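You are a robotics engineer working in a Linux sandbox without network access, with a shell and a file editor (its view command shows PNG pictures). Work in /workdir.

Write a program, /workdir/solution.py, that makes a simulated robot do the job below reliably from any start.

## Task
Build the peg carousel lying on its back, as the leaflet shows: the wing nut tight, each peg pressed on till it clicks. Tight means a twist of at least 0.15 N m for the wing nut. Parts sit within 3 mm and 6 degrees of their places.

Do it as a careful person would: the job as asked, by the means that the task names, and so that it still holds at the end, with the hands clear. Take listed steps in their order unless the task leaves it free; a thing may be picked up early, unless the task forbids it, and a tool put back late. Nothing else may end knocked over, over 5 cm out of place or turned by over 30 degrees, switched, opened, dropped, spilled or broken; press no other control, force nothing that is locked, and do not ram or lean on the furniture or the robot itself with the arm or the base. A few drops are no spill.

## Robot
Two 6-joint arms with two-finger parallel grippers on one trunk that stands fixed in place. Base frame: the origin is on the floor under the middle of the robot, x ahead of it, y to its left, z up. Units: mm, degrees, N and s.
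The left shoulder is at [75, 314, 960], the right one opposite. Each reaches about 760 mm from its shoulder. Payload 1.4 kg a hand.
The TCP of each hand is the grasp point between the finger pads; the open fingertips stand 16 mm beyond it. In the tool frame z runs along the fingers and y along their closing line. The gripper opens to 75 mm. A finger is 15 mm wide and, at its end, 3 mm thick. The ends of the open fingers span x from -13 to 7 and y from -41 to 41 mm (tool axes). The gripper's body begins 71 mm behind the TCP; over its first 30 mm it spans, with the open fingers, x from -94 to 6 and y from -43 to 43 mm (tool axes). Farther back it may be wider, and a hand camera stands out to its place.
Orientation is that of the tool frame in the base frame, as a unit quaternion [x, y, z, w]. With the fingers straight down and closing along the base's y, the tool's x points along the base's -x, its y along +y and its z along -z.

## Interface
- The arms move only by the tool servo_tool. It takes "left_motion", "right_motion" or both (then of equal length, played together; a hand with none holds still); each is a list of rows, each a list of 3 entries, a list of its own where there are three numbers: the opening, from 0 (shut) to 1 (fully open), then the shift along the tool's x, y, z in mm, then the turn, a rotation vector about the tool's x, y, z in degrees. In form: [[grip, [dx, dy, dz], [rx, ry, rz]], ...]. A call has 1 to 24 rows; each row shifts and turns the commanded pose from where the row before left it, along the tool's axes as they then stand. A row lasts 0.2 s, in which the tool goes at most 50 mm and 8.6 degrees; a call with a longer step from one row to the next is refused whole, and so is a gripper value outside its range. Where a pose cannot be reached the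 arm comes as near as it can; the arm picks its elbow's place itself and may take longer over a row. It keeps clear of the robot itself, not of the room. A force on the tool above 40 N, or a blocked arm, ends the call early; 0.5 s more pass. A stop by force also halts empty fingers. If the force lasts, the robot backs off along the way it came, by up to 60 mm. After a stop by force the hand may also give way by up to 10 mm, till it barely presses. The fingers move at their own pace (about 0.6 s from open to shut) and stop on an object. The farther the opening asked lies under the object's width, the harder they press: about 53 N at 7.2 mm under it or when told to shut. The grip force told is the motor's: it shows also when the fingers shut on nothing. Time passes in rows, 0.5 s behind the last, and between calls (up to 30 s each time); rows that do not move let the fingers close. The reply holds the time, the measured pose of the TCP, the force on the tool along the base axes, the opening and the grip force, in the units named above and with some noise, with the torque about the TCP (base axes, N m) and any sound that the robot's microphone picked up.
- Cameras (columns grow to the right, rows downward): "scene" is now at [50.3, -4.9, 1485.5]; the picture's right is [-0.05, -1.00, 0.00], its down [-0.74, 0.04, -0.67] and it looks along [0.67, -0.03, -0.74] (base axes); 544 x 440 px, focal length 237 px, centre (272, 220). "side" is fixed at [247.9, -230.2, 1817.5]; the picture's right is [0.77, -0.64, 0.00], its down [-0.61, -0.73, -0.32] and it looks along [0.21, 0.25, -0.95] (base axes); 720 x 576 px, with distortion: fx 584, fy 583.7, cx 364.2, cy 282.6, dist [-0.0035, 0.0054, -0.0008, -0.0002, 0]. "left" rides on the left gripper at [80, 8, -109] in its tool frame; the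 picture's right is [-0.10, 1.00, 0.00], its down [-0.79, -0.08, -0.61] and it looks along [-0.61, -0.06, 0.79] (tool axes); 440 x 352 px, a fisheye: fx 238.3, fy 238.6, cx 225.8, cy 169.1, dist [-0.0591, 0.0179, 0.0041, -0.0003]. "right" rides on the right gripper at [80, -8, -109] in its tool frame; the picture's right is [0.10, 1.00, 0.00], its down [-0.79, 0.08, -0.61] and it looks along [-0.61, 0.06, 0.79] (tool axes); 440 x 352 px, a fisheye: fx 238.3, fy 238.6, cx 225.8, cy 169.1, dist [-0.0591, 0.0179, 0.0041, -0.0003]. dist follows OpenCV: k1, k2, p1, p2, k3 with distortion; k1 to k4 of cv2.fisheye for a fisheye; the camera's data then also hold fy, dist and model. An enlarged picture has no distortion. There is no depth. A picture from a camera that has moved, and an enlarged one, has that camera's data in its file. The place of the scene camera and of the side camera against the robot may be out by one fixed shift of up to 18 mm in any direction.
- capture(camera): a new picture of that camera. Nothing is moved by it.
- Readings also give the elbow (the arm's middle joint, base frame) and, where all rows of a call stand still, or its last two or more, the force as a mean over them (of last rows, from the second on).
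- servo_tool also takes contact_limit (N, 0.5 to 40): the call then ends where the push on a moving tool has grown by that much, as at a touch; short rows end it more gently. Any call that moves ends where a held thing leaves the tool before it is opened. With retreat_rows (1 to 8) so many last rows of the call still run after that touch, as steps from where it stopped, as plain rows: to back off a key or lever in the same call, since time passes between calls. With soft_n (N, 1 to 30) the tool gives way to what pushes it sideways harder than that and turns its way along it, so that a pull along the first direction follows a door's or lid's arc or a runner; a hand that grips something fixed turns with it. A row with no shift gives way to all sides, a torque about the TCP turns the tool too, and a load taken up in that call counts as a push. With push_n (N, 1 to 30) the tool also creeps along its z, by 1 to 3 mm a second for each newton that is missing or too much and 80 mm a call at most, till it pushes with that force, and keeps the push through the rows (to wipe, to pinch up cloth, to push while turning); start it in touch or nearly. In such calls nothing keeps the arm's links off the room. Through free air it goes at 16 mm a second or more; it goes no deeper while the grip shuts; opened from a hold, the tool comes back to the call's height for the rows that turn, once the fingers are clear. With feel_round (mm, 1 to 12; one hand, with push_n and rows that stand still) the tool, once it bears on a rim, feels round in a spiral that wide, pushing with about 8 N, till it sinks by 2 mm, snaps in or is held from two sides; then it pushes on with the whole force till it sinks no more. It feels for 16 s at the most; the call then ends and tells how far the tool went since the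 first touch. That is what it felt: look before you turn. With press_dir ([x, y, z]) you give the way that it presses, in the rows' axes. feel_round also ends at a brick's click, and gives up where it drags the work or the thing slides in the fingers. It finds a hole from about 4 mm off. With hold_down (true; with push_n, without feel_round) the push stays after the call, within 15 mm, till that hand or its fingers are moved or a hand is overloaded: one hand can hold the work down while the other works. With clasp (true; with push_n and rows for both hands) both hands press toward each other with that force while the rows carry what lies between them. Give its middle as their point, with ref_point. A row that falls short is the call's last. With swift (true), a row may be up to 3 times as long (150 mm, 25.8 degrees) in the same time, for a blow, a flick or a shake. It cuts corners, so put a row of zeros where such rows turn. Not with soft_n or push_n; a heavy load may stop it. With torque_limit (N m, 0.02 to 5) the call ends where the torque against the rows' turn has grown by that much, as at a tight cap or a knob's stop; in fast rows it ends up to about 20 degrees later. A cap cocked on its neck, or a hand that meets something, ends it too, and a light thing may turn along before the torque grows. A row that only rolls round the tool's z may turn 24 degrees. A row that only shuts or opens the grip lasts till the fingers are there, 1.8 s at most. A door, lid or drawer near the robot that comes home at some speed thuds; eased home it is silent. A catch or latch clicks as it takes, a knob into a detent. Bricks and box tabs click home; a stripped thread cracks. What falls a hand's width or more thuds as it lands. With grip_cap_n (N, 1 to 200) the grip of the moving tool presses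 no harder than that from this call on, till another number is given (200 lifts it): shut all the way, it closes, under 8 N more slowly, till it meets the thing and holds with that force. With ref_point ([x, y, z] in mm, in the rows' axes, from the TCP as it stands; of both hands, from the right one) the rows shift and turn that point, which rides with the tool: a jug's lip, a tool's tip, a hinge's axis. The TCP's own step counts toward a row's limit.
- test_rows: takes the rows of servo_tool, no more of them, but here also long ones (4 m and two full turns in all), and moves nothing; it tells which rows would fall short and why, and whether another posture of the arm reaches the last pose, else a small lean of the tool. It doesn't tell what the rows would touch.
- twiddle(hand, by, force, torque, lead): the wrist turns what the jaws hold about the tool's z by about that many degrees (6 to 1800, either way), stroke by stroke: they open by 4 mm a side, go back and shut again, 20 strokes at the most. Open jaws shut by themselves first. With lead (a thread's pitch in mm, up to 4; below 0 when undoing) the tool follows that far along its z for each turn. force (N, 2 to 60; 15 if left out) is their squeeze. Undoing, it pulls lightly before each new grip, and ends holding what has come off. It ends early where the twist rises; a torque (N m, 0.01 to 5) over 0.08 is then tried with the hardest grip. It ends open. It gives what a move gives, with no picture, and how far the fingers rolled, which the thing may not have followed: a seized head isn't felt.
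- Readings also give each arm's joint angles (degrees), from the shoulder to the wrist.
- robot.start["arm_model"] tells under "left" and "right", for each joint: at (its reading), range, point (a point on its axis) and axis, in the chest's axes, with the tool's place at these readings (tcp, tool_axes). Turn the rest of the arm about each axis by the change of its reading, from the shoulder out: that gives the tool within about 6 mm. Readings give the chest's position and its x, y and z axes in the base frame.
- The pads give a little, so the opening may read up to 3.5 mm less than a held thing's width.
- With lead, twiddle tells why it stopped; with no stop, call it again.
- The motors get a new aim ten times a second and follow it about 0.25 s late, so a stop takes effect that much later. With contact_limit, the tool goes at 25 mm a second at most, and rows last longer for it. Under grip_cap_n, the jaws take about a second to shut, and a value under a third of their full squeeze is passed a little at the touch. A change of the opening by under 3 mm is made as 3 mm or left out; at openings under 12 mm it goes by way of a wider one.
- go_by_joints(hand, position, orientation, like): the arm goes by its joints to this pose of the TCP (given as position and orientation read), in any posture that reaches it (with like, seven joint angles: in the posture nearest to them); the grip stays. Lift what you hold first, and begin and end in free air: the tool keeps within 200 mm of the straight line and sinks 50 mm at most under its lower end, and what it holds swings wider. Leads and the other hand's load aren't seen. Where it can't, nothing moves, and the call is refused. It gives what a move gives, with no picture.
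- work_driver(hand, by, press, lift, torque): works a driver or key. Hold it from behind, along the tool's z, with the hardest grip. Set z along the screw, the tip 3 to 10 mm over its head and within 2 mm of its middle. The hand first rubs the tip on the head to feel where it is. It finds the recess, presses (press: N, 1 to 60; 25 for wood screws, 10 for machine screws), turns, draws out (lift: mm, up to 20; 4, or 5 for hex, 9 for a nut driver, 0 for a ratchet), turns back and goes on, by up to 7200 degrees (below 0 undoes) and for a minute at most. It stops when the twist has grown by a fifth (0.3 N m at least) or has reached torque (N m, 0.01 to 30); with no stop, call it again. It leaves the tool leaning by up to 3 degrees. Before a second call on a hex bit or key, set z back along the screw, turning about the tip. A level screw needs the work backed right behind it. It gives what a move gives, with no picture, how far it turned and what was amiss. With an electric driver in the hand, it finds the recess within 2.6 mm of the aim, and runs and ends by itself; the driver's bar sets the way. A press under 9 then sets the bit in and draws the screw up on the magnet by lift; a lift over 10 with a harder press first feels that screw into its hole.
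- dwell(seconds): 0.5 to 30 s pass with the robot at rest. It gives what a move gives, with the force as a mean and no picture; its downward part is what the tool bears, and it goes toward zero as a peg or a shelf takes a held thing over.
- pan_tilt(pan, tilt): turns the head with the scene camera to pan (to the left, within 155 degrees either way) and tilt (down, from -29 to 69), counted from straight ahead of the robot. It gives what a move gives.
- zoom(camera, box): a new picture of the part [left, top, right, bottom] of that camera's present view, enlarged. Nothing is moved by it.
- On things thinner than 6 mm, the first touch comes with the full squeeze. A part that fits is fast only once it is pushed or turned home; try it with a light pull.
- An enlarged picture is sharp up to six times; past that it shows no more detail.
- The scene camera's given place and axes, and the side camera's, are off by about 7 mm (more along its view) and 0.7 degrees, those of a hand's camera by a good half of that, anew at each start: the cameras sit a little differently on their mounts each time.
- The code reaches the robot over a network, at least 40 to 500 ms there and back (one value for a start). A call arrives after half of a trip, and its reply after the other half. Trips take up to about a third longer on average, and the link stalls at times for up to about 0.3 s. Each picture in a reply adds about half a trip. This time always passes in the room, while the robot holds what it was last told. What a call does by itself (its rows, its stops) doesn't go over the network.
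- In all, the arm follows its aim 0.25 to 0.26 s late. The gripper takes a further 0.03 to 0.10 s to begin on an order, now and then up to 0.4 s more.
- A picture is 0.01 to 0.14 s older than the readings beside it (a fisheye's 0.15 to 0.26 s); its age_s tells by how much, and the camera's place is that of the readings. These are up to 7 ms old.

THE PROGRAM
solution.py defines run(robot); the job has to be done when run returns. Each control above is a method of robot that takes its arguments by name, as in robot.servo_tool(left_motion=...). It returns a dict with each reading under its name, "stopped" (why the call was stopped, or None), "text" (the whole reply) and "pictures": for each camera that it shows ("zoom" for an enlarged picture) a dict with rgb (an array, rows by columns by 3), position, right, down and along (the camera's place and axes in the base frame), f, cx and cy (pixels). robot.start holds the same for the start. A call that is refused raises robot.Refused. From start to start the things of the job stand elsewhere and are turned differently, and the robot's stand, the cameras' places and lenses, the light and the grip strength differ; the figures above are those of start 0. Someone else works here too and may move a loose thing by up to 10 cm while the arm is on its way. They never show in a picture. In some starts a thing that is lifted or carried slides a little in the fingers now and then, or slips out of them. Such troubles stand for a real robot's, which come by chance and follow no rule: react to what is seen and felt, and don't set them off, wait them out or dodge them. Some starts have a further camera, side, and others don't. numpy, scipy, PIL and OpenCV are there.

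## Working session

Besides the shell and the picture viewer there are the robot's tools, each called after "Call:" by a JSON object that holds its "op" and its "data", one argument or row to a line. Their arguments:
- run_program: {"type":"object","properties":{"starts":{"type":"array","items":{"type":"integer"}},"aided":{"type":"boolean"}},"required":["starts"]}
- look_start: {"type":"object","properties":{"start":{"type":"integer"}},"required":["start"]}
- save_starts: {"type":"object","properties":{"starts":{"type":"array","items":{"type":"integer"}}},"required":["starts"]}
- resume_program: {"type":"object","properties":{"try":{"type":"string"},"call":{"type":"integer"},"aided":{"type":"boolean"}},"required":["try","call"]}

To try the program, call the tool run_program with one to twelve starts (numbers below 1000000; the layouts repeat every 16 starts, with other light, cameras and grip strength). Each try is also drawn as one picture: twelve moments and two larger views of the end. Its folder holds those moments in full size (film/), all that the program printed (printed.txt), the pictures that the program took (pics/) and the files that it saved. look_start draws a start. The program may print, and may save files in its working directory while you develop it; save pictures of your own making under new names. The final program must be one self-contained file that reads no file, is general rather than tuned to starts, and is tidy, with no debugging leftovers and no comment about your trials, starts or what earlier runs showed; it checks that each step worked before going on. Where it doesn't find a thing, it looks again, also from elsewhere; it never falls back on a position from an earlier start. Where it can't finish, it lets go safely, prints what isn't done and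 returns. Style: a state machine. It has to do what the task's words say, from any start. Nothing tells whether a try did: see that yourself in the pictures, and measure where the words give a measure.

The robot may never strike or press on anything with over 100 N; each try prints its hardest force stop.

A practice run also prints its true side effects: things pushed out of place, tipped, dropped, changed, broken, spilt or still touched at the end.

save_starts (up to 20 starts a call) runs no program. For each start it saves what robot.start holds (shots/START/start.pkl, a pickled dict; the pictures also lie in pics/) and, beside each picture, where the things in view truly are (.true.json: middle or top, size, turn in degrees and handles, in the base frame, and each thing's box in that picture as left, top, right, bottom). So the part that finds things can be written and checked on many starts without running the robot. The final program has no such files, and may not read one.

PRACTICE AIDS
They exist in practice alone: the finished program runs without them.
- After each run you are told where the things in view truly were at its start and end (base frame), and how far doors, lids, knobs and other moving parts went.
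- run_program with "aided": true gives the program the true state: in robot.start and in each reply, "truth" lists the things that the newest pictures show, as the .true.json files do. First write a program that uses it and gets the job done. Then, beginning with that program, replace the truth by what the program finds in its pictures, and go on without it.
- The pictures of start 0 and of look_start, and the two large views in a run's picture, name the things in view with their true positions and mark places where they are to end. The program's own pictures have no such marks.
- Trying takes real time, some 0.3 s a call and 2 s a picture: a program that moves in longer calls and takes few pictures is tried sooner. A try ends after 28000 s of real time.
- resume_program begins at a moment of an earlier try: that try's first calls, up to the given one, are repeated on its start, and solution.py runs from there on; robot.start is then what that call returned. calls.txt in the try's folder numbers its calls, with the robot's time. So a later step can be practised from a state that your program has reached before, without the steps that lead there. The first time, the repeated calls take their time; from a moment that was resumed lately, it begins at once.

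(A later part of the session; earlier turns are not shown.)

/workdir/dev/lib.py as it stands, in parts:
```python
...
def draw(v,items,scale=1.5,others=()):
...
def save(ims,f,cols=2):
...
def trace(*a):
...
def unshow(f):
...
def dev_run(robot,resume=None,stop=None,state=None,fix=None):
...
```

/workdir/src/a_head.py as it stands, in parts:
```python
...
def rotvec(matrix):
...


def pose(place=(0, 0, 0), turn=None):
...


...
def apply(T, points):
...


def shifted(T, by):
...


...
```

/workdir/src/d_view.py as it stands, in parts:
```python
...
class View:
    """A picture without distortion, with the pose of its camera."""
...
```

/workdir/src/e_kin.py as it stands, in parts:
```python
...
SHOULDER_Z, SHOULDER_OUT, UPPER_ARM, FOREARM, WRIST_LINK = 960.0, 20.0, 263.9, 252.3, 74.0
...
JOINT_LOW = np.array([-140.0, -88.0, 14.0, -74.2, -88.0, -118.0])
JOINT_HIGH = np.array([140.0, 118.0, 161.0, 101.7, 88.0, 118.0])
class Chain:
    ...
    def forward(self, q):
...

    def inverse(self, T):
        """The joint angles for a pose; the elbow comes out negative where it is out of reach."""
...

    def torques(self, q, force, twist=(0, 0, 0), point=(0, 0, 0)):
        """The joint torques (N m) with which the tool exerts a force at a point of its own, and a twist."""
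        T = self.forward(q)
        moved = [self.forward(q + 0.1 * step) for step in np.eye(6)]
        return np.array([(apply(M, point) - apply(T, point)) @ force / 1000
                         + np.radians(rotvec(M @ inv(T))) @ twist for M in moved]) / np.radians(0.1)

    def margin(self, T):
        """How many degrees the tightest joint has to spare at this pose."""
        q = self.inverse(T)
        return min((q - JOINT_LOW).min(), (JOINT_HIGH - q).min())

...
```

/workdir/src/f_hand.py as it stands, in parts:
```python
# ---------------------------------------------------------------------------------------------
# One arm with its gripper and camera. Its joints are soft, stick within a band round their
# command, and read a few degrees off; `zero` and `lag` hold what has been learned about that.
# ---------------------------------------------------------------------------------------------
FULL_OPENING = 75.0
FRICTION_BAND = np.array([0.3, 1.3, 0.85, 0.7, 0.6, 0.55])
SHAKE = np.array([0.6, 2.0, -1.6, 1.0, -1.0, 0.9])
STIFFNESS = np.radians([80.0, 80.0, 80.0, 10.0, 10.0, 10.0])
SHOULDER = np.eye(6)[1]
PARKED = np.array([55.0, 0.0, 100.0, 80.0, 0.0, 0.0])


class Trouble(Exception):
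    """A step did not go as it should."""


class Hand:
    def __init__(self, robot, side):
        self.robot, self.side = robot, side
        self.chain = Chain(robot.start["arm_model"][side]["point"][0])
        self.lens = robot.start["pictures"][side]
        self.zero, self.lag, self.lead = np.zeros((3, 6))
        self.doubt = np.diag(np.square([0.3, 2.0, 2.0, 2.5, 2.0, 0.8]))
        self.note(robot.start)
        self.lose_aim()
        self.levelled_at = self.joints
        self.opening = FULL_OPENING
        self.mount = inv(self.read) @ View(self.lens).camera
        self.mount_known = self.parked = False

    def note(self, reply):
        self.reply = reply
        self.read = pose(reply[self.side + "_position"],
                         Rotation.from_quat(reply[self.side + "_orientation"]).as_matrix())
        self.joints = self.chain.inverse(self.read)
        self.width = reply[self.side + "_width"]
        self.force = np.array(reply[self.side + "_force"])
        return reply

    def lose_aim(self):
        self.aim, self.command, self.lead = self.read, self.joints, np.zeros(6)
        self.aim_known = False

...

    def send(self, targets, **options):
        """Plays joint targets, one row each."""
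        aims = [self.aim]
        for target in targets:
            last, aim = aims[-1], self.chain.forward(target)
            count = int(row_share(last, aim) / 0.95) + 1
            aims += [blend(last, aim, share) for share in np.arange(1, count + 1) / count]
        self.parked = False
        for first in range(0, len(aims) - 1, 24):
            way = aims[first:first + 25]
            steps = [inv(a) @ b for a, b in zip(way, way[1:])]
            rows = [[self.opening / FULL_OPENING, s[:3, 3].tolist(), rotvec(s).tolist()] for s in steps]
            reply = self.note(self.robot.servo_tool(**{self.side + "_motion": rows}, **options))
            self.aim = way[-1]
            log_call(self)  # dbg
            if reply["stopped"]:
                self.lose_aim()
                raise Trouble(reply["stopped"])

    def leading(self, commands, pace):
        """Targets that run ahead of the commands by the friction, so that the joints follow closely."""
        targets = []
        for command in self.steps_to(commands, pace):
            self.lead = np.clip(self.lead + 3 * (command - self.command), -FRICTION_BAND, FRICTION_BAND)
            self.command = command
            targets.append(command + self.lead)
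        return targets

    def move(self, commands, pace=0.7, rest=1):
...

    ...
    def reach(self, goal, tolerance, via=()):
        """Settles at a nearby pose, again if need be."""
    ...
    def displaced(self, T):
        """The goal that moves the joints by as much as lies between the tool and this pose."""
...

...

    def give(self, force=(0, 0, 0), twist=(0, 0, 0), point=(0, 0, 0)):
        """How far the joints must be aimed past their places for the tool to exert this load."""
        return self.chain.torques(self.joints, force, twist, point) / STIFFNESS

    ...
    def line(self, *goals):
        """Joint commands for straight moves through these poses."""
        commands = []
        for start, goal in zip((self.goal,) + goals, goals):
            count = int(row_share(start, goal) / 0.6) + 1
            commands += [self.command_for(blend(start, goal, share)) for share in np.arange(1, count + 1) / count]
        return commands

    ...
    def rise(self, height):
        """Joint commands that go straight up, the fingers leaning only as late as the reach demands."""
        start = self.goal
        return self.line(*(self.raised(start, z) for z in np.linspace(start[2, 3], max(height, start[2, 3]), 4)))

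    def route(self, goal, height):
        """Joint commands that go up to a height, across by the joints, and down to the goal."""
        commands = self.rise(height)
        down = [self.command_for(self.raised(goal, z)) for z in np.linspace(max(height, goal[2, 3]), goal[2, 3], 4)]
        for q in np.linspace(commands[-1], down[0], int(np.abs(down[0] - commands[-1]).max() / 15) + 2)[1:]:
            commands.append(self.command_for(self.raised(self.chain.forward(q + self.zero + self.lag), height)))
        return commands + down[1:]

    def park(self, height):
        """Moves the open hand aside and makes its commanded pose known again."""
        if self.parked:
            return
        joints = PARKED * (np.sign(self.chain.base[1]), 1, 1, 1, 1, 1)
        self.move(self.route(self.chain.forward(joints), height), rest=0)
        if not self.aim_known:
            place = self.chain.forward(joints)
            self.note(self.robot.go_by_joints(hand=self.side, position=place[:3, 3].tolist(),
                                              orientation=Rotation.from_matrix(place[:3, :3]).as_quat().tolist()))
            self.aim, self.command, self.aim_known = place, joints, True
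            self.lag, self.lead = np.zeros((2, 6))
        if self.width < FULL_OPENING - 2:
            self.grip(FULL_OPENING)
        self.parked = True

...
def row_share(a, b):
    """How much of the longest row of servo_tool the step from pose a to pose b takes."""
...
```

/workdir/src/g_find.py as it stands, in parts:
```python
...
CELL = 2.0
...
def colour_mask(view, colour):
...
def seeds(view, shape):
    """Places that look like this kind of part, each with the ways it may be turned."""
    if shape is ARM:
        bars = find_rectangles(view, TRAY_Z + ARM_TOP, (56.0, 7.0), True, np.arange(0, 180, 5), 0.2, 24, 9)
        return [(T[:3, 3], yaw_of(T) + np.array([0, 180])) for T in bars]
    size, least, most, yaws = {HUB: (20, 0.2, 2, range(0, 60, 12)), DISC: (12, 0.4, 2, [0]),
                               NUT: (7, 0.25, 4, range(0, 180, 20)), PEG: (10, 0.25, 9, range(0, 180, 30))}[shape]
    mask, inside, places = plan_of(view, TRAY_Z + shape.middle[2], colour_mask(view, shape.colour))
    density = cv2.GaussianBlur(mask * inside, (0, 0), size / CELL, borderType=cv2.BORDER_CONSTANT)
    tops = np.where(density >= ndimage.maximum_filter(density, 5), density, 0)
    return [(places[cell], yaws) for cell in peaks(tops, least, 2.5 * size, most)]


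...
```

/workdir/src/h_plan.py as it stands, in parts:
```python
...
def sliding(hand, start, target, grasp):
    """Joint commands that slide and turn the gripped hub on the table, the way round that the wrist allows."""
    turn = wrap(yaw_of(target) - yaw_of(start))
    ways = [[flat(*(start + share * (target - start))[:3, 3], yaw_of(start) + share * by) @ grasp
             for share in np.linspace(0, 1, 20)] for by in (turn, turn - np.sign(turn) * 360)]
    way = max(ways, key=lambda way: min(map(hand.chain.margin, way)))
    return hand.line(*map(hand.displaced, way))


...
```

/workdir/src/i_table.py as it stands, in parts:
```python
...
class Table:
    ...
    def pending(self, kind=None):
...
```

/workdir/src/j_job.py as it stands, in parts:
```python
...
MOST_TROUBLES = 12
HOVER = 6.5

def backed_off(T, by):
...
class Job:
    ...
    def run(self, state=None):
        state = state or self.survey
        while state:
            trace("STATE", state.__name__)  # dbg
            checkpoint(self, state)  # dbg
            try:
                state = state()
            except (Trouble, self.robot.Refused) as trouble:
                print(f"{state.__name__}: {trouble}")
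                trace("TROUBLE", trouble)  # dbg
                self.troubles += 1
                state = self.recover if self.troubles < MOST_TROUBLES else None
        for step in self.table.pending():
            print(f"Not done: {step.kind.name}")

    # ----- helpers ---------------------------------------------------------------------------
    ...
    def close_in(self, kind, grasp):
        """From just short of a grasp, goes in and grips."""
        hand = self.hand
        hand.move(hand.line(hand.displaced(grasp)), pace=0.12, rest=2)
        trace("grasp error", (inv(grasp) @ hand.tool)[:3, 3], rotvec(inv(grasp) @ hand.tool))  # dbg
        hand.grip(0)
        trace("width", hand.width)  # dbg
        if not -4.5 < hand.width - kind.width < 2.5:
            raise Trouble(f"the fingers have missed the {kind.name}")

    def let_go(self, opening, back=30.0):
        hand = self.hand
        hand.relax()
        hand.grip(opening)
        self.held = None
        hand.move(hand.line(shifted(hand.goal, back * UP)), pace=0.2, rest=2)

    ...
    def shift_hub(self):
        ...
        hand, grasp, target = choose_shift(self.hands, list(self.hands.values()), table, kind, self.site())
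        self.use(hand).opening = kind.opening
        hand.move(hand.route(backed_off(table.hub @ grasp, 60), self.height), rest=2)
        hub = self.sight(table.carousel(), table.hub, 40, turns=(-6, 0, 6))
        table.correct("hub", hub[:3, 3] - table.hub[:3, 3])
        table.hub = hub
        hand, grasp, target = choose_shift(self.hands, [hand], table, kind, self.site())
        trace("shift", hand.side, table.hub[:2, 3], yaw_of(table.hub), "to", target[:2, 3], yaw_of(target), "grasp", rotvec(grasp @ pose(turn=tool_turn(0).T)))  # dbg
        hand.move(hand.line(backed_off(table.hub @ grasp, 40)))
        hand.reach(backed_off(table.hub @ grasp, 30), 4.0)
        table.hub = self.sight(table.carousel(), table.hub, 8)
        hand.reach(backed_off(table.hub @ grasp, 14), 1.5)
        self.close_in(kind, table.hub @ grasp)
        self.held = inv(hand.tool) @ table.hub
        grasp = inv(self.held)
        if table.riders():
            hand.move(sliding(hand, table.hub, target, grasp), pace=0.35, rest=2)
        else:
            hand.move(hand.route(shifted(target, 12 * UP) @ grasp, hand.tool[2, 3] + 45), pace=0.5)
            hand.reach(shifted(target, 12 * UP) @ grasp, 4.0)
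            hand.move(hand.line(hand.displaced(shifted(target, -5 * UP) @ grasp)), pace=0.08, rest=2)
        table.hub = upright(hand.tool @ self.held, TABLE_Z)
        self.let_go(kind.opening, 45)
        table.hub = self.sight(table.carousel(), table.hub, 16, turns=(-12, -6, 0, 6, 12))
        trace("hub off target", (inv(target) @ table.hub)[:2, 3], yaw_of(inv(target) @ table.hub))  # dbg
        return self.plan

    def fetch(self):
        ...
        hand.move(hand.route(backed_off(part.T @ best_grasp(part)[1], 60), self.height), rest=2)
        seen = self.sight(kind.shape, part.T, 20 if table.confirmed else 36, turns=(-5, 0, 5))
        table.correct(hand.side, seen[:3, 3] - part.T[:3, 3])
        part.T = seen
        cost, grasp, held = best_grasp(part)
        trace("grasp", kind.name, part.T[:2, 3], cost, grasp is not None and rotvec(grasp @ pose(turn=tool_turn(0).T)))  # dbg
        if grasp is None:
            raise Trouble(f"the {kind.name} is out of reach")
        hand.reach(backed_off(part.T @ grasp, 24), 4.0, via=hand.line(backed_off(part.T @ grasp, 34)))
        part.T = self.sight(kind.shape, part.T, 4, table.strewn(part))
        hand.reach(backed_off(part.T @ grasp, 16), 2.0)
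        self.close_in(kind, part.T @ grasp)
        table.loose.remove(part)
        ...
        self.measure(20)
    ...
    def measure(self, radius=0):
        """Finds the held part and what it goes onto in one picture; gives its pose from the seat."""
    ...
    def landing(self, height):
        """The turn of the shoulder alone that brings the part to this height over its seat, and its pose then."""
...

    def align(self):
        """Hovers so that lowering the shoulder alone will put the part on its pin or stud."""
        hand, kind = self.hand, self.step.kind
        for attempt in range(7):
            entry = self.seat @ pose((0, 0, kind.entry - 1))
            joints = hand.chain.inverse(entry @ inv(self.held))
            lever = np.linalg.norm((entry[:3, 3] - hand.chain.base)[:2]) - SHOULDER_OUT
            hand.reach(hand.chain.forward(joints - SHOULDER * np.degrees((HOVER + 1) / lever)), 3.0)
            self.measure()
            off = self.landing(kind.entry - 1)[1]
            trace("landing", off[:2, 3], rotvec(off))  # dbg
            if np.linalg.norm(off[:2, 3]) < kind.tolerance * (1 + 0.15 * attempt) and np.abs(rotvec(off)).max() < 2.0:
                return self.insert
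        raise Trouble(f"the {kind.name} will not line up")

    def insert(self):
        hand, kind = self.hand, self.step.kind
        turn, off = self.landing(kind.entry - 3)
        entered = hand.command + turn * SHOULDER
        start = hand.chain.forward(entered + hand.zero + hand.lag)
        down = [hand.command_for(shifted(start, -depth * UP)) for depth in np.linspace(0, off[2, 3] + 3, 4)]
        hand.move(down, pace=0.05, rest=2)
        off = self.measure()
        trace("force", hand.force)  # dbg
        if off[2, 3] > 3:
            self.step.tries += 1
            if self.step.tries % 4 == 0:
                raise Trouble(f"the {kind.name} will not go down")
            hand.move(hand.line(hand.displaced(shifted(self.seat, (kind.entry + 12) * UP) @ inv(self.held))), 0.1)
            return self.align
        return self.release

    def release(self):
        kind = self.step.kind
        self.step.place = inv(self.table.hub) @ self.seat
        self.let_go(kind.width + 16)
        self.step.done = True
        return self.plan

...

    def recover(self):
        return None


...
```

View /workdir/v/p.png

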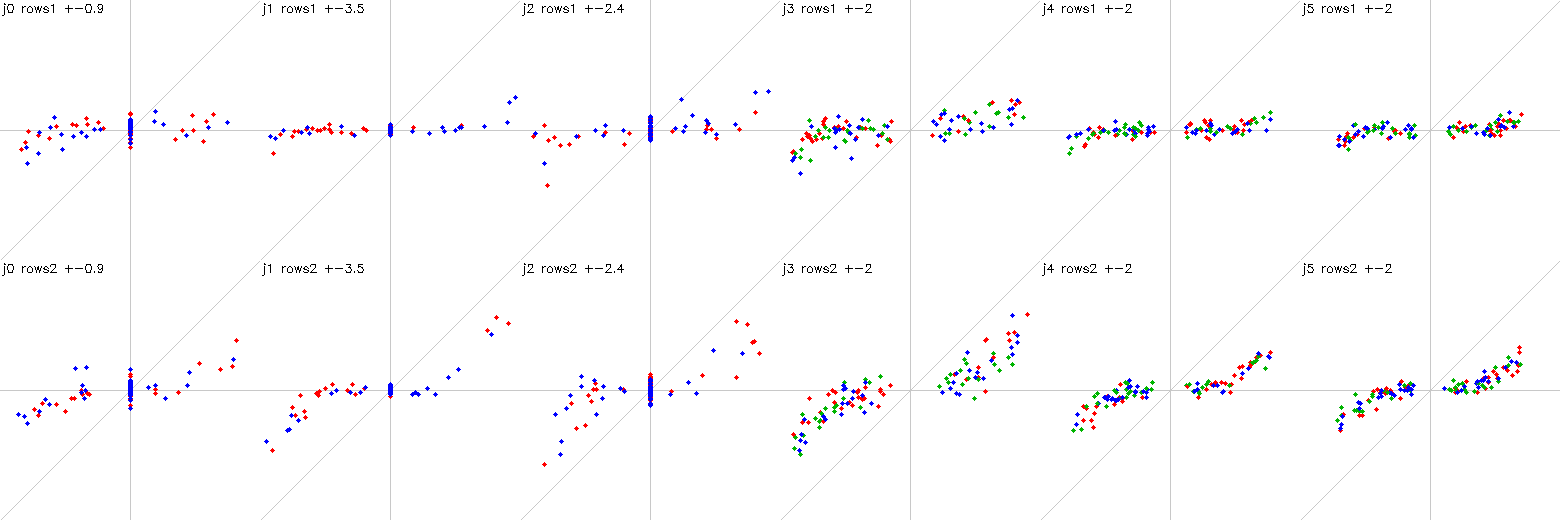

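```bash
cd /workdir && python - <<'EOF'
p='/workdir/src/f_hand.py'; s=open(p).read()
a=s.index('# One arm with'); b=s.index('    def send(self')
s=s[:a]+'''# One arm with its gripper and camera. Its joints are soft, stick within a band round their
# aim, and read a few degrees off; `band` and `zero` hold what has been learned about that.
# ---------------------------------------------------------------------------------------------
FULL_OPENING = 75.0
FRICTION_BAND = np.array([0.3, 1.3, 0.8, 0.6, 0.7, 0.6])
STIFFNESS = np.radians([80.0, 80.0, 80.0, 10.0, 10.0, 10.0])
SHOULDER = np.eye(6)[1]
PARKED = np.array([55.0, 0.0, 100.0, 80.0, 0.0, 0.0])


class Trouble(Exception):
    """A step did not go as it should."""


class Hand:
    def __init__(self, robot, side):
        self.robot, self.side = robot, side
        self.chain = Chain(robot.start["arm_model"][side]["point"][0])
        self.lens = robot.start["pictures"][side]
        self.zero = np.zeros(6)
        self.doubt = np.diag(np.square([0.3, 2.0, 2.0, 2.5, 2.0, 0.8]))
        self.band = np.array([FRICTION_BAND, FRICTION_BAND])
        self.note(robot.start)
        self.aim, self.aim_known = self.read, False
        self.levelled_at = self.joints
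        self.opening = FULL_OPENING
        self.mount = inv(self.read) @ View(self.lens).camera
        self.mount_known = self.parked = False

    def note(self, reply):
        self.reply = reply
        self.read = pose(reply[self.side + "_position"],
                         Rotation.from_quat(reply[self.side + "_orientation"]).as_matrix())
        self.joints = self.chain.inverse(self.read)
        self.width = reply[self.side + "_width"]
        self.force = np.array(reply[self.side + "_force"])
        return reply

    @property
    def tool(self):
        """The best estimate of where the tool truly is."""
        return self.chain.forward(self.joints + self.zero)

    def command_for(self, goal):
        return self.chain.inverse(goal) - self.zero

'''+s[b:]
s=s.replace("                self.lose_aim()\n","                self.aim, self.aim_known = self.read, False\n")
a=s.index('    def leading(self'); b=s.index('    def give(self')
s=s[:a]+'''    def move(self, commands, pace=0.7):
        """Follows joint commands in short rows, aiming ahead of them by the friction."""
        steps = [self.joints]
        for command in np.clip(commands, JOINT_LOW, JOINT_HIGH):
            for count in itertools.count(1):
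                between = np.linspace(steps[-1], command, count + 1)
                way = [self.chain.forward(q) for q in between]
                if all(row_share(a, b) < pace for a, b in zip(way, way[1:])):
                    break
            steps += list(between[1:])
        lead, targets = np.zeros(6), []
        for last, step in zip(steps, steps[1:]):
            lead = np.clip(lead + 4 * (step - last), -FRICTION_BAND, FRICTION_BAND)
            targets.append(step + lead)
        self.send(targets + [targets[-1], steps[-1]])

    def nudge(self, step):
        """Turns joints by small angles with a pulse that just overcomes their friction."""
        start, which = self.joints, (np.int32(step > 0), np.arange(6))
        pulse = start + step + np.sign(step) * self.band[which]
        self.send([pulse, pulse, start + step])
        short = np.sign(step) * (start + step - self.joints)
        self.band[which] = np.clip(self.band[which] + 0.5 * short, 0.3 * FRICTION_BAND, 2.2 * FRICTION_BAND)

    def steer(self, goal, tolerance, point=(0, 0, 0)):
        """Brings a point of the tool close to its goal, the last bit with the wrist alone.

        What is left is an error in the direction in which the shoulder moves the point."""
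        for _ in range(14):
            error = self.command_for(goal) - self.joints
            levers = self.chain.levers(self.joints, point)[:3]
            miss = apply(goal, point) - apply(self.tool, point)
            step = error * (np.abs(error) > (np.inf,) * 5 + (0.4 + tolerance / 2,))
            lower, step[3], step[4] = np.linalg.solve(levers[:, [1, 3, 4]], miss - levers @ step)
            lean = np.hypot((error - step)[1:4].sum() - lower, (error - step)[4])
            trace("  steer", miss, lower, lean, step[3:])  # dbg
            if lean > 0.8 + tolerance / 2 or abs(lower) > 0.22 + tolerance / 20:
                step = error * (np.abs(error) > (0.15, 0.15, 0.2, 0.3, 0.3, 0.4))
            elif np.linalg.norm(levers @ step) > tolerance or step[5]:
                step[3:5] *= np.linalg.norm(levers * step, axis=0)[3:5] > tolerance / 2
            else:
                break
            self.nudge(step)

    def relax(self):
        """Aims at where the joints are, so that the tool neither presses nor pulls."""
        self.send([self.joints])

'''+s[b:]
s=s.replace("return self.chain.torques(self.joints, force, twist, point) / STIFFNESS","levers = self.chain.levers(self.joints, point)\n        return (force @ levers[:3] / np.radians(1000) + twist @ levers[3:]) / STIFFNESS")
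s=s.replace("zip((self.goal,) + goals, goals)","zip((self.tool,) + goals, goals)").replace("start = self.goal","start = self.tool").replace("q + self.zero + self.lag","q + self.zero")
s=s.replace("height), rest=0)","height))").replace('''            self.aim, self.command, self.aim_known = place, joints, True
            self.lag, self.lead = np.zeros((2, 6))
''','''            self.aim, self.aim_known = place, True
''')
open(p,'w').write(s)
p='/workdir/src/e_kin.py'; s=open(p).read()
a=s.index('    def torques'); b=s.index('    def margin')
s=s[:a]+'''    def levers(self, q, point):
        """For a degree of each joint: how a point of the tool shifts, and how the tool turns."""
        T = self.forward(q)
        moved = [self.forward(q + 0.1 * step) for step in np.eye(6)]
        return np.array([np.r_[apply(M, point) - apply(T, point), rotvec(M @ inv(T))] for M in moved]).T / 0.1

'''+s[b:]
open(p,'w').write(s)
p='/workdir/src/h_plan.py'; s=open(p).read()
s=s.replace("hand.line(*map(hand.displaced, way))","hand.line(*way)")
open(p,'w').write(s)
p='/workdir/src/j_job.py'; s=open(p).read()
s=s.replace(", rest=2)",")").replace("hand.goal","hand.tool").replace("HOVER = 6.5","HOVER = 4.5")
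s=s.replace('''        hand.move(hand.line(hand.displaced(grasp)), pace=0.12)
''','''        hand.move(hand.line(backed_off(grasp, 15)), pace=0.2)
        hand.steer(backed_off(grasp, 15), 2.5)
        hand.move(hand.line(grasp), pace=0.12)
        hand.steer(grasp, 1.0)
''')
s=s.replace('''        hand.move(hand.line(backed_off(table.hub @ grasp, 40)))
        hand.reach(backed_off(table.hub @ grasp, 30), 4.0)
''','''        hand.move(hand.line(backed_off(table.hub @ grasp, 50), backed_off(table.hub @ grasp, 30)), pace=0.5)
''').replace("        hand.reach(backed_off(table.hub @ grasp, 14), 1.5)\n","")
s=s.replace("            hand.reach(shifted(target, 12 * UP) @ grasp, 4.0)\n","").replace("hand.displaced(shifted(target, -5 * UP) @ grasp)","shifted(target, -5 * UP) @ grasp")
s=s.replace("        hand.reach(backed_off(part.T @ grasp, 24), 4.0, via=hand.line(backed_off(part.T @ grasp, 34)))\n","        hand.move(hand.line(backed_off(part.T @ grasp, 50), backed_off(part.T @ grasp, 28)), pace=0.5)\n").replace("        hand.reach(backed_off(part.T @ grasp, 16), 2.0)\n","")
a=s.index('    def align(self)'); b=s.index('    def release(self)')
s=s[:a]+'''    def align(self):
        """Hovers so that lowering the shoulder alone will put the part on its pin or stud."""
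        hand, kind = self.hand, self.step.kind
        for attempt in range(6):
            entry = self.seat @ pose((0, 0, kind.entry - 1))
            joints = hand.chain.inverse(entry @ inv(self.held))
            lever = np.linalg.norm((entry[:3, 3] - hand.chain.base)[:2]) - SHOULDER_OUT
            hover = hand.chain.forward(joints - SHOULDER * np.degrees((HOVER + 1) / lever))
            if row_share(hand.tool, hover) > 0.2:
                hand.move(hand.line(shifted(hover, 3 * UP)), pace=0.15)
            hand.steer(hover, 0.45 * kind.tolerance, apply(self.held, (0, 0, 0)))
            self.measure()
            off = self.landing(kind.entry - 1)[1]
            trace("landing", off[:2, 3], rotvec(off))  # dbg
            if np.linalg.norm(off[:2, 3]) < kind.tolerance * (0.8 + 0.15 * attempt) and np.abs(rotvec(off)).max() < 2.5:
                return self.insert
        raise Trouble(f"the {kind.name} will not line up")

    def insert(self):
        hand, kind = self.hand, self.step.kind
        lowered = hand.joints + SHOULDER * (self.landing(kind.entry - 4)[0] + FRICTION_BAND[1] + 0.3)
        hand.send(list(np.linspace(hand.joints, lowered, 4)[1:]) + [lowered] * 2)
        off = inv(self.seat) @ hand.tool @ self.held
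        trace("entered", off[:3, 3], hand.force)  # dbg
        if off[2, 3] < kind.entry - 2:
            hand.move(hand.line(shifted(hand.tool, -(off[2, 3] + 2) * UP)), pace=0.05)
        off = self.measure()
        trace("force", hand.force)  # dbg
        if off[2, 3] > 3.5:
            self.step.tries += 1
            if self.step.tries % 4 == 0:
                raise Trouble(f"the {kind.name} will not go down")
            hand.move(hand.line(shifted(hand.tool, (kind.entry + HOVER + 2 - off[2, 3]) * UP)), 0.1)
            return self.align
        return self.release

'''+s[b:]
open(p,'w').write(s)
EOF
cat > /tmp/t.py <<'EOF'
import sys; sys.path.insert(0,'/workdir/dev')
from lib import *
v,items,others,tag=unshow('/workdir/runs/015_start1/dbg_0012_2.pkl')
print(seeds(v,DISC))
m=colour_mask(v,YELLOW)
save([draw(v,items,1),np.uint8(np.dstack([m]*3))*255],'/workdir/v/a.png')
EOF
python /tmp/t.py
```

```text
[(array([224., -58., 749.]), [0]), (array([ 222., -496.,  749.]), [0])]
```

View /workdir/v/a.png

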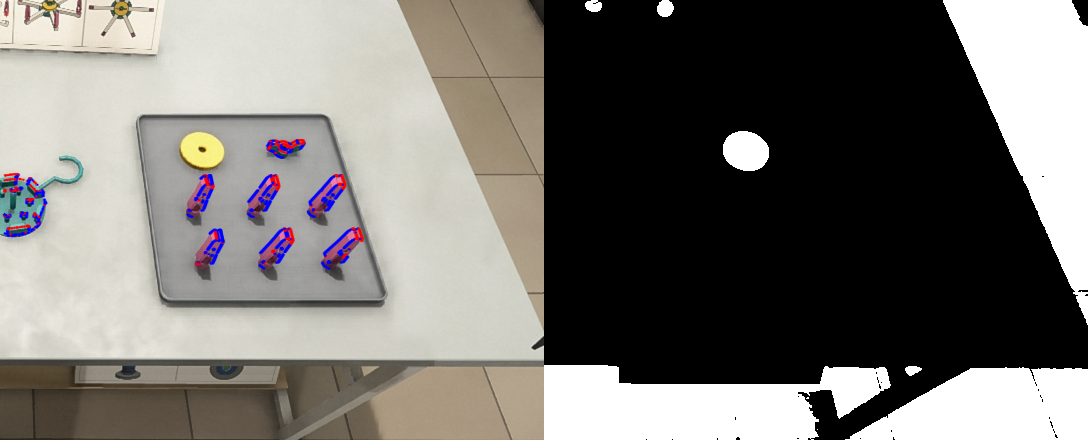

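```bash
cd /workdir && python - <<'EOF'
p='/workdir/src/g_find.py'; s=open(p).read()
s=s.replace('''    density = cv2.GaussianBlur(mask * inside, (0, 0), size / CELL, borderType=cv2.BORDER_CONSTANT)
''','''    density = np.subtract(*(cv2.GaussianBlur(mask, (0, 0), k * size / CELL) for k in (1, 3))) * inside
''')
s=s.replace("{HUB: (20, 0.2, 2, range(0, 60, 12)), DISC: (12, 0.4, 2, [0]),","{HUB: (20, 0.1, 3, range(0, 60, 12)), DISC: (12, 0.3, 4, [0]),").replace("NUT: (7, 0.25, 4,","NUT: (7, 0.2, 5,").replace("PEG: (10, 0.25, 9,","PEG: (10, 0.15, 9,")
open(p,'w').write(s)
EOF
python /tmp/t.py
cat > solution.py <<'EOF'
import sys; sys.path.insert(0,'/workdir/dev')
from lib import *
def run(robot):
    dev_run(robot,stop=lambda job,s: s=='plan' and sum(x.done for x in job.table.steps)>=6)
EOF
```

```text
[(array([ 546., -278.,  749.]), [0]), (array([ 242., -338.,  749.]), [0]), (array([ 220., -264.,  749.]), [0]), (array([ 188., -382.,  749.]), [0])]
```

Call:
{"op": "run_program", "data": {
  "starts": [1],
  "aided": true
}}

```text
start 1: the program ran to its end; ended at 25 s after 16 calls; force stops 0; side effects: none; picture: runs/017_start1/film.png
truly, at the start (base frame, mm): carousel hub middle [491.0, -51.0, 761.0], turned -141.0 degrees; carousel arm middle [372.0, 279.0, 758.0], turned -100.0 degrees; carousel arm middle [414.0, 272.0, 758.0], turned -100.0 degrees; carousel arm middle [456.0, 264.0, 758.0], turned -100.0 degrees; carousel arm middle [499.0, 257.0, 758.0], turned -100.0 degrees; carousel arm middle [541.0, 250.0, 758.0], turned -100.0 degrees; carousel arm middle [583.0, 243.0, 758.0], turned -100.0 degrees; locking disc middle [550.0, -270.0, 749.0], turned -90.0 degrees; swivel peg middle [390.0, -245.0, 781.0], turned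 -90.0 degrees; swivel peg middle [390.0, -320.0, 781.0], turned -90.0 degrees; swivel peg middle [390.0, -395.0, 781.0], turned -90.0 degrees; swivel peg middle [460.0, -245.0, 781.0], turned -90.0 degrees; swivel peg middle [460.0, -320.0, 781.0], turned -90.0 degrees; swivel peg middle [460.0, -395.0, 781.0], turned -90.0 degrees; wing nut middle [550.0, -375.0, 755.0], turned -90.0 degrees; peg tray middle [475.0, -320.0, 746.0], turned -90.0 degrees
truly, at the end (base frame, mm): carousel hub middle [497.0, 15.0, 761.0], turned -144.0 degrees; carousel arm middle [372.0, 279.0, 758.0], turned -100.0 degrees; carousel arm middle [414.0, 272.0, 758.0], turned -100.0 degrees; carousel arm middle [456.0, 264.0, 758.0], turned -100.0 degrees; carousel arm middle [499.0, 257.0, 758.0], turned -100.0 degrees; carousel arm middle [541.0, 250.0, 758.0], turned -100.0 degrees; carousel arm middle [583.0, 243.0, 758.0], turned -100.0 degrees; locking disc middle [550.0, -270.0, 749.0], turned -90.0 degrees; swivel peg middle [390.0, -245.0, 781.0], turned -90.0 degrees; swivel peg middle [390.0, -320.0, 781.0], turned -90.0 degrees; swivel peg middle [390.0, -395.0, 781.0], turned -90.0 degrees; swivel peg middle [460.0, -245.0, 781.0], turned -90.0 degrees; swivel peg middle [460.0, -320.0, 781.0], turned -90.0 degrees; swivel peg middle [460.0, -395.0, 781.0], turned -90.0 degrees; wing nut middle [550.0, -375.0, 755.0], turned -90.0 degrees; peg tray middle [475.0, -320.0, 746.0], turned -90.0 degrees
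shift_hub: a part is not where it was seen before
Not done: arm
Not done: arm
Not done: arm
Not done: arm
Not done: arm
Not done: arm
Not done: disc
Not done: wing nut
Not done: peg
Not done: peg
Not done: peg
Not done: peg
Not done: peg
Not done: peg
real 14 s, cpu 4 s
```

```bash
cd /workdir && python - <<'EOF'
p='/workdir/src/j_job.py'; s=open(p).read()
s=s.replace('''    def recover(self):
        return None
''','''    def recover(self):
        return self.survey if self.held is None and self.hand.width > 20 and self.troubles < 3 else None
''')
s=s.replace('''        for step in self.table.pending():
            print(f"Not done: {step.kind.name}")
''','''        if self.table.pending():
            print("Not done:", ", ".join(step.kind.name for step in self.table.pending()))
''')
open(p,'w').write(s)
EOF
```

```text
(no output)
```

Call:
{"op": "run_program", "data": {
  "starts": [1],
  "aided": true
}}

```text
start 1: the program ran to its end; ended at 1045 s after 718 calls; force stops 0; side effects: none; picture: runs/018_start1/film.png
truly, at the start (base frame, mm): carousel hub middle [491.0, -51.0, 761.0], turned -141.0 degrees; carousel arm middle [372.0, 279.0, 758.0], turned -100.0 degrees; carousel arm middle [414.0, 272.0, 758.0], turned -100.0 degrees; carousel arm middle [456.0, 264.0, 758.0], turned -100.0 degrees; carousel arm middle [499.0, 257.0, 758.0], turned -100.0 degrees; carousel arm middle [541.0, 250.0, 758.0], turned -100.0 degrees; carousel arm middle [583.0, 243.0, 758.0], turned -100.0 degrees; locking disc middle [550.0, -270.0, 749.0], turned -90.0 degrees; swivel peg middle [390.0, -245.0, 781.0], turned -90.0 degrees; swivel peg middle [390.0, -320.0, 781.0], turned -90.0 degrees; swivel peg middle [390.0, -395.0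, 781.0], turned -90.0 degrees; swivel peg middle [460.0, -245.0, 781.0], turned -90.0 degrees; swivel peg middle [460.0, -320.0, 781.0], turned -90.0 degrees; swivel peg middle [460.0, -395.0, 781.0], turned -90.0 degrees; wing nut middle [550.0, -375.0, 755.0], turned -90.0 degrees; peg tray middle [475.0, -320.0, 746.0], turned -90.0 degrees
truly, at the end (base frame, mm): carousel hub middle [378.0, -34.0, 761.0], turned -169.0 degrees; carousel arm middle [303.0, -12.0, 753.0], turned -168.0 degrees; carousel arm middle [350.0, -64.0, 754.0], turned -106.0 degrees; carousel arm middle [417.0, -50.0, 754.0], turned -48.0 degrees; carousel arm middle [328.0, 56.0, 754.0], turned 128.0 degrees; carousel arm middle [396.0, 67.0, 754.0], turned 67.0 degrees; carousel arm middle [439.0, 15.0, 754.0], turned 10.0 degrees; locking disc middle [550.0, -270.0, 749.0], turned -90.0 degrees; swivel peg middle [390.0, -245.0, 781.0], turned -90.0 degrees; swivel peg middle [390.0, -320.0, 781.0], turned -90.0 degrees; swivel peg middle [390.0, -395.0, 781.0], turned -90.0 degrees; swivel peg middle [460.0, -245.0, 781.0], turned -90.0 degrees; swivel peg middle [460.0, -320.0, 781.0], turned -90.0 degrees; swivel peg middle [460.0, -395.0, 781.0], turned -90.0 degrees; wing nut middle [550.0, -375.0, 755.0], turned -90.0 degrees; arm tray middle [486.0, 261.0, 746.0], turned -100.0 degrees
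real 653 s, cpu 42 s
```

```bash
cd /workdir && grep -v "  steer" runs/018_start1/log.txt | grep -v STATE | sed 's/zero.*//' | cut -c1-150 | head -130; grep "  steer" runs/018_start1/log.txt | sed -n 1,60p | cut -c1-100
```

```text
[4] mount [  76.9   12.  -105.6] 0.97
[7] mount [  75.9   -4.3 -108.3] 0.99
[13] spot 1 [0.89]
[13] spot 2 [0.88, 0.9, 0.92, 0.92, 0.93, 0.96]
[13] spot 3 [0.91]
[13] spot 1 [0.93]
[13] spot 4 [0.94, 0.95, 0.95, 0.95, 0.96, 0.96]
[16] sight 0.70 806 raw [ 2.9 17.7  3.4] now [-10.9  10.3] 2.67 
[16] shift right [455.9 -19.6] -78.68 to [375.1  -4. ] -30.00 grasp [ 0.  0. 15.]
[18] sight 0.62 1020 raw [-0.5  1.5  0.1] now [-3.4 -0. ] 0.23 
[21] grasp error [ 0.  -1.4  1.2] [0.1 0.  0.2]
[22] width 6.70
[28] sight 0.63 930 raw [ 0.1 -1.9  0.7] now [ 0.1 -3. ] -4.96 
[28] hub off target [ 2.3 -0.4] -4.93
[34] sight 0.91 241 raw [17.4 -2.   1.4] now [16.4 -9.6] -0.37 
[34] grasp arm [468.1 302.8] 0.00 [0. 0. 0.]
[36] sight 0.77 323 raw [-0.1  0.4  1.9] now [ 0.4 -1.7] -0.10 
[39] grasp error [-0.2  0.6 -1. ] [-0.2  0.  -0.1]
[40] width 13.00
[43] measure 0.86 787 0.68 157 held [32.8  0.2 22.1] off [-7.6 19.7 32.6] [ 2.1 -0.8  5.6] 
[49] measure 0.87 858 0.71 164 held [32.9  0.3 21.2] off [ 1.8 -1.9 16.7] [-0.2 -1.5 -0.5] 
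[49] landing [0.1 0.4] [ 0.4 -1.  -0.5]
[50] entered [-1.7  2.3  6. ] [-3.8  1.9  1.7]
[52] measure 0.88 884 0.80 170 held [32.7  0.2 22.4] off [-0.3  0.5  2.4] [ 1.   0.2 -2. ] 
[52] force [-1.1  1.1  2.1]
[58] sight 0.98 324 raw [-5.5  4.1 -0.9] now [-0.8  2.4] -0.32 
[58] grasp arm [425.  312.7] 0.80 [ 0. -8.  0.]
[60] sight 0.95 324 raw [ 0.1 -1.6 -0.3] now [ 0.2 -1.7] -0.10 
[66] grasp error [ 0.5 -0.8  1.1] [ 0.2 -0.7 -0.3]
[67] width 13.10
[69] measure 0.71 761 0.60 175 held [33.8  0.3 14.8] off [-12.4  -2.3  39.7] [ 0.9  1.5 -0.8] 
[85] measure 0.69 826 0.65 167 held [33.8  0.2 14.9] off [ 2.1  0.7 14.7] [ 0.8 -0.5  0.4] 
[85] landing [0.3 0.8] [0.9 0.  0.4]
[87] measure 0.71 826 0.62 172 held [33.9  0.2 14.7] off [ 1.9  0.4 14.8] [ 0.7 -0.4  0.4] 
[87] landing [0.1 0.6] [0.7 0.1 0.4]
[88] entered [-3.4  0.5  6.2] [-2.2  1.9  1.5]
[90] measure 0.70 833 0.65 165 held [33.6  0.2 15.2] off [0.4 0.  2.1] [1.1 0.5 1.3] 
[90] force [ 2.8 -2.9  2.7]
[95] sight 0.81 314 raw [-2.4  3.8 -1.3] now [1.2 2.8] -0.94 
[95] grasp arm [384.6 320.2] 0.00 [0. 0. 0.]
[97] sight 0.81 320 raw [ 1.1 -1.  -0.3] now [ 1.6 -1.4] -0.20 
[114] grasp error [-0.1 -6.2 -3.5] [ 1.7  0.5 -0.1]
[115] width 13.00
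[117] measure 0.87 642 0.78 175 held [33.8  0.5 24.7] off [-2.6 -8.4 30.8] [-0.6 -0.1 -2.2] 
[126] measure 0.82 719 0.89 197 held [33.8  0.  25.2] off [ 0.3  3.2 13.4] [0.  1.4 1.3] 
[126] landing [-0.6  2.3] [-0.2  1.6  1.3]
[137] measure 0.81 695 0.90 142 held [33.9 -0.2 24.9] off [ 1.   1.1 16.6] [-0.1 -0.5 -0. ] 
[137] landing [-1. -1.] [-0.7  0.   0. ]
[140] measure 0.82 703 0.88 147 held [33.9 -0.2 24.7] off [ 1.8  1.8 16.1] [-0.  -0.8 -0. ] 
[140] landing [ 0.1 -0. ] [-0.5 -0.3 -0. ]
[141] entered [-0.4 -1.3  7.6] [-0.5  1.6  1.7]
[143] measure 0.81 734 0.94 181 held [33.6 -0.3 25.6] off [-0.2 -0.6 -0.8] [-0.6  0.1  1.3] 
[143] force [-1.7  2.3  0.4]
[148] sight 0.87 313 raw [ 7.8  2.2 -3.7] now [11.7  1. ] -0.97 
[148] grasp arm [521.9 296.3] 9.00 [ 6. -0.  0.]
[150] sight 0.84 320 raw [1.7 1.3 0.9] now [1.6 0.6] 0.25 
[155] grasp error [-0.5  0.5 -0.6] [-0.3  0.9  0.2]
[156] width 13.00
[158] measure 0.82 614 0.85 157 held [31.  -0.1 22.4] off [  5.4 -14.   29.8] [-1.2 -1.4 -0.3] 
[164] measure 0.81 634 0.66 175 held [31.9 -0.  20.9] off [-1.7  4.2 17.7] [0.9 1.  2.1] 
[164] landing [-0.8  1. ] [0.  0.8 2.1]
[168] measure 0.80 629 0.80 139 held [31.8  0.3 19.2] off [-0.9  3.7 18.6] [ 0.7 -1.5 -0.5] 
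[168] landing [ 0.2 -0.1] [-0.4 -1.8 -0.5]
[169] entered [ 1.7 -2.7  4.5] [0.3 0.3 2.2]
[171] measure 0.83 646 0.92 119 held [29.8  0.1 21.1] off [ 2.2 -0.7 -0.5] [-1.1 -5.7  1.3] 
[171] force [ 0.8 -1.4  0.5]
[177] sight 0.78 552 raw [0.5 9.4 0.6] now [-1.3 11. ] -0.51 
[177] shift left [381.9  -1.8] -43.71 to [375.1  -4. ] -114.00 grasp [0. 0. 0.]
[179] sight 0.62 662 raw [ 0.4 -1.1 -0.9] now [ 0.8 -1.1] 0.63 
[190] grasp error [ 0.2 -0.2  0.6] [-1.   0.2  0.4]
[191] width 6.70
[197] sight 0.80 596 raw [-0.9  0.7  0.5] now [-0.3  1.4] 22.41 
[197] hub off target [-1.1 -8.9] 23.62
[199] sight 0.81 569 raw [1.7 2.5 0.7] now [0.6 3.2] 0.44 
[199] shift left [368.1   3.8] -89.94 to [375.1  -4. ] -114.00 grasp [0. 0. 0.]
[201] sight 0.73 662 raw [-0.6 -1.3 -1.1] now [ 0.2 -1.6] -0.16 
[204] grasp error [-0.4 -0.5  1.8] [-0.1  0.3  0.4]
[205] width 6.70
[210] sight 0.81 583 raw [-2.8 -0.2  0.4] now [-1.9 -0.5] 20.16 
[210] hub off target [ -0.9 -11.2] 21.46
[212] sight 0.80 576 raw [2.1 2.2 0.5] now [1.5 2.6] 0.42 
[212] shift left [366.7   4. ] -92.12 to [375.1  -4. ] -114.00 grasp [0. 0. 0.]
[214] sight 0.77 651 raw [ 0.4 -1.5 -0.9] now [ 0.5 -1.2] -0.12 
[222] grasp error [-0.7 -0.1 -0.7] [-0.9  0.6  0.6]
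[223] width 6.70
[228] sight 0.80 591 raw [-2.  -1.   0.6] now [-1.7 -0.7] 18.49 
[228] hub off target [  0.4 -12.3] 19.94
[230] sight 0.80 584 raw [2.3 2.7 0.3] now [1.8 2.8] 0.30 
[230] shift left [365.5   3.4] -93.77 to [375.1  -4. ] -114.00 grasp [0. 0. 0.]
[232] sight 0.75 665 raw [-0.3 -1.2 -0.9] now [-0.1 -1.1] 0.01 
[238] grasp error [ 0.4 -0.8  1.7] [-0.7  0.4  0.4]
[239] width 6.80
[244] sight 0.81 598 raw [-4.8  0.3  0.2] now [-4.4 -0.1] 19.11 
[244] hub off target [  1.6 -14.1] 20.50
[246] sight 0.81 586 raw [2.2 1.7 0.8] now [1.4 2.2] 0.23 
[246] shift left [363.    2.5] -93.26 to [375.1  -4. ] -114.00 grasp [0. 0. 0.]
[248] sight 0.76 665 raw [-0.1 -0.4 -0.9] now [ 0.2 -0.3] -0.00 
[257] grasp error [-0.1 -0.6  0.3] [-0.3  0.2  0.2]
[258] width 7.00
[263] sight 0.77 602 raw [-4.7 -3.4  0.3] now [-4.3 -3.6] 17.56 
[263] hub off target [  4.3 -12.1] 18.95
[265] sight 0.79 577 raw [2.5 1.8 0.6] now [1.9 2.2] 0.21 
[265] shift left [364.2  -0.8] -94.84 to [375.1  -4. ] -114.00 grasp [0. 0. 0.]
[267] sight 0.77 661 raw [-0.8 -0.5 -1. ] now [-0.4 -0.7] 0.10 
[278] grasp error [ 0.  -0.6  1.9] [-0.7  0.8  0.6]
[279] width 6.80
[284] sight 0.79 609 raw [-5.5 -0.4  0.3] now [-5.2 -0.6] 18.41 
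[284] hub off target [  4.  -14.6] 19.78
[286] sight 0.79 578 raw [1.9 1.8 0.8] now [1.1 2.1] 0.24 
[286] shift left [361.2   0.4] -93.98 to [375.1  -4. ] -114.00 grasp [0. 0. 0.]
[288] sight 0.76 660 raw [-0.2 -0.5 -0.9] now [-0.2 -0.3] -0.01 
[296] grasp error [ 0.5 -0.3  0.6] [-0.7  1.   0.4]
[297] width 6.80
[302] sight 0.79 594 raw [-3.6 -2.5  0.1] now [-3.3 -2.7] 15.78 
[302] hub off target [  6.1 -14. ] 17.11
[304] sight 0.81 579 raw [2.3 2.  0.6] now [1.9 2.1] 0.12 
[304] shift left [361.8  -1.8] -96.77 to [375.1  -4. ] -114.00 grasp [0. 0. 0.]
[306] sight 0.77 651 raw [-0.3 -0.8 -0.7] now [-0.  -0.8] 0.07 
[314] grasp error [-0.6  0.3  0.1] [-0.9  0.6  0.3]
[315] width 6.70
[320] sight 0.79 616 raw [-1.9 -1.3  0.3] now [-1.7 -1.2] 17.60 
[320] hub off target [  5.1 -12.2] 18.98
[322] sight 0.81 589 raw [2.3 2.5 0.6] now [1.7 2.8] 0.20 
[322] shift left [363.6  -0.9] -94.81 to [375.1  -4. ] -114.00 grasp [0. 0. 0.]
[324] sight 0.76 665 raw [ 0.4 -2.  -0.7] now [ 0.2 -1.6] 0.02 
[333] grasp error [-0.2  0.3 -0.2] [-1.1  0.8  0.5]
[334] width 6.70
[339] sight 0.79 618 raw [-1.8 -1.4  0.2] now [-1.6 -1.5] 16.56 
[339] hub off target [  4.4 -13.6] 17.98
[341] sight 0.81 589 raw [1.9 2.6 0.5] now [1.2 2.7] 0.25 
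[19]   steer [-0.   0.2 -2.1] 0.26 0.31 [-0.2 -0.1 -0. ]
[20]   steer [2.  1.2 1.3] -0.15 0.25 [-0.4  0.  -0. ]
[21]   steer [1.2 0.6 1.2] -0.14 0.30 [-0.2  0.  -0. ]
[37]   steer [ 4.2 -1.6  1.3] -0.24 0.63 [-0.9  0.3 -0. ]
[38]   steer [ 1.1 -1.5  1. ] -0.20 0.85 [-0.2  0.5 -0. ]
[39]   steer [-0.5  0.3 -1. ] 0.16 0.08 [ 0.  -0.1  0. ]
[44]   steer [ 0.  -1.  -3.5] 0.45 0.18 [-0.5  0.2  0. ]
[45]   steer [-0.6 -1.2  0.2] 0.02 0.20 [-0.   0.4  0. ]
[46]   steer [-0.5 -0.7  0.1] 0.02 0.10 [-0.   0.3  0. ]
[47]   steer [ 0.3 -0.4 -0.1] 0.00 0.17 [-0.1  0.   0. ]
[48]   steer [-0.3 -0.2  0.1] -0.00 0.14 [0.  0.1 0. ]
[61]   steer [ 3.9 -1.   1.6] -0.29 0.24 [-0.7  0.2 -0. ]
[62]   steer [ 3.  -1.4  1.4] -0.27 0.44 [-0.5  0.4 -0. ]
[63]   steer [ 2.2 -1.5  1.5] -0.29 0.49 [-0.3  0.4 -0. ]
[64]   steer [ 2.6 -1.3  0.9] -0.18 0.34 [-0.5  0.3  0. ]
[65]   steer [ 1.6 -1.   0.8] -0.16 0.46 [-0.3  0.3  0. ]
[66]   steer [ 0.8 -0.5  1.2] -0.21 0.78 [-0.   0.1 -0. ]
[70]   steer [ 2.3  0.3 -3.9] 0.44 0.80 [-0.6 -0.6  0. ]
[71]   steer [-0.4  2.7 -1.4] 0.20 0.85 [ 0.3 -0.6  0. ]
[72]   steer [ 0.2  2.2 -1.2] 0.16 1.26 [ 0.2 -0.5  0. ]
[73]   steer [ 0.2  1.1 -0.1] 0.02 0.40 [ 0.1 -0.3 -0. ]
[74]   steer [ 0.7  0.5 -0.2] 0.02 0.71 [-0.  -0.3  0. ]
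[75]   steer [ 0.8  0.1 -0.3] 0.03 0.91 [-0.1 -0.2  0. ]
[76]   steer [ 0.7  0.  -0.3] 0.03 0.95 [-0.1 -0.1 -0. ]
[77]   steer [-0.4  0.5  0.5] -0.04 0.93 [ 0.2 -0.  -0. ]
[78]   steer [ 1.5 -0.8  1.8] -0.24 1.03 [-0.2 -0.1 -0. ]
[79]   steer [-0.5  1.4 -1.2] 0.17 0.34 [ 0.1 -0.2  0. ]
[80]   steer [ 2.9 -1.  -0.1] -0.03 0.60 [-0.6 -0.4  0. ]
[81]   steer [ 0.9 -0.   0.9] -0.12 0.62 [-0.1 -0.2  0. ]
[82]   steer [ 0.8 -0.2  0.9] -0.12 0.78 [-0.1 -0.1  0. ]
[83]   steer [ 0.2 -1.   1.3] -0.17 0.77 [-0.1  0.2 -0. ]
[85]   steer [-0.2 -0.9  1.6] -0.19 0.70 [0.  0.3 0. ]
[86]   steer [ 0.2 -0.5  1.6] -0.20 0.77 [0.  0.1 0. ]
[98]   steer [3.3 0.3 0.9] -0.12 0.09 [-0.7 -0.3  0. ]
[99]   steer [1.7 1.1 0.9] -0.10 0.27 [-0.3 -0.5  0. ]
[100]   steer [ 6.7 -0.1 -3.9] 0.84 0.42 [-2.3 -0.4  0. ]
[101]   steer [ 6.4  0.2 -3.6] 0.77 0.64 [-2.1 -0.5  0. ]
[102]   steer [ 6.1 -1.1 -3.3] 0.64 0.48 [-2. -0.  0.]
[103]   steer [ 6.1 -0.3 -3.7] 0.76 0.55 [-2.1 -0.3  0. ]
[104]   steer [ 6.  -0.8 -3.6] 0.74 0.33 [-2.  -0.1  0. ]
[105]   steer [ 6.  -0.5 -3.7] 0.77 0.43 [-2.1 -0.2  0. ]
[106]   steer [ 6.1 -1.6 -3.5] 0.67 0.21 [-2.1  0.1  0. ]
[107]   steer [ 6.2 -1.5 -3.5] 0.68 0.35 [-2.1  0.1  0. ]
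[108]   steer [ 6.1 -1.3 -3.5] 0.69 0.41 [-2.1  0.   0. ]
[109]   steer [ 6.1 -1.4 -3.4] 0.66 0.38 [-2.   0.1  0. ]
[110]   steer [ 6.  -0.1 -3.5] 0.75 0.78 [-2.  -0.3  0. ]
[111]   steer [ 6.1 -0.3 -3.5] 0.74 0.76 [-2.  -0.3  0. ]
[112]   steer [ 6.  -0.6 -3.4] 0.70 0.80 [-2.  -0.2  0. ]
[113]   steer [ 6.  -0.  -3.5] 0.75 0.97 [-2.  -0.4  0. ]
[118]   steer [ 3.4  0.  -2. ] 0.29 0.73 [-0.7 -0.8 -0. ]
[119]   steer [2.6 0.  3.7] -0.40 0.64 [-0.  -0.6  0. ]
[120]   steer [0.2 1.  1.9] -0.18 0.17 [ 0.3 -0.2 -0. ]
[121]   steer [ 2.3 -1.1  1.5] -0.19 0.47 [-0.4 -0.4  0. ]
[122]   steer [-0.4  1.7  1.8] -0.15 0.74 [ 0.5 -0.2  0. ]
[123]   steer [ 0.7 -1.4  1.3] -0.20 0.39 [-0.2  0.1 -0. ]
[124]   steer [1.5 1.5 1.9] -0.15 0.56 [ 0.2 -0.6 -0. ]
[125]   steer [ 0.1 -0.4  1.2] -0.16 0.67 [0.  0.1 0. ]
[127]   steer [ 2.6 -3.4  1.2] -0.24 0.19 [-0.6  0.2  0.7]
[128]   steer [ 2.7 -4.6  4.6] -0.70 0.09 [-0.6  0.2 -0. ]
[129]   steer [ 0.8 -2.5  3.8] -0.55 0.13 [-0.1  0.2 -0. ]
```

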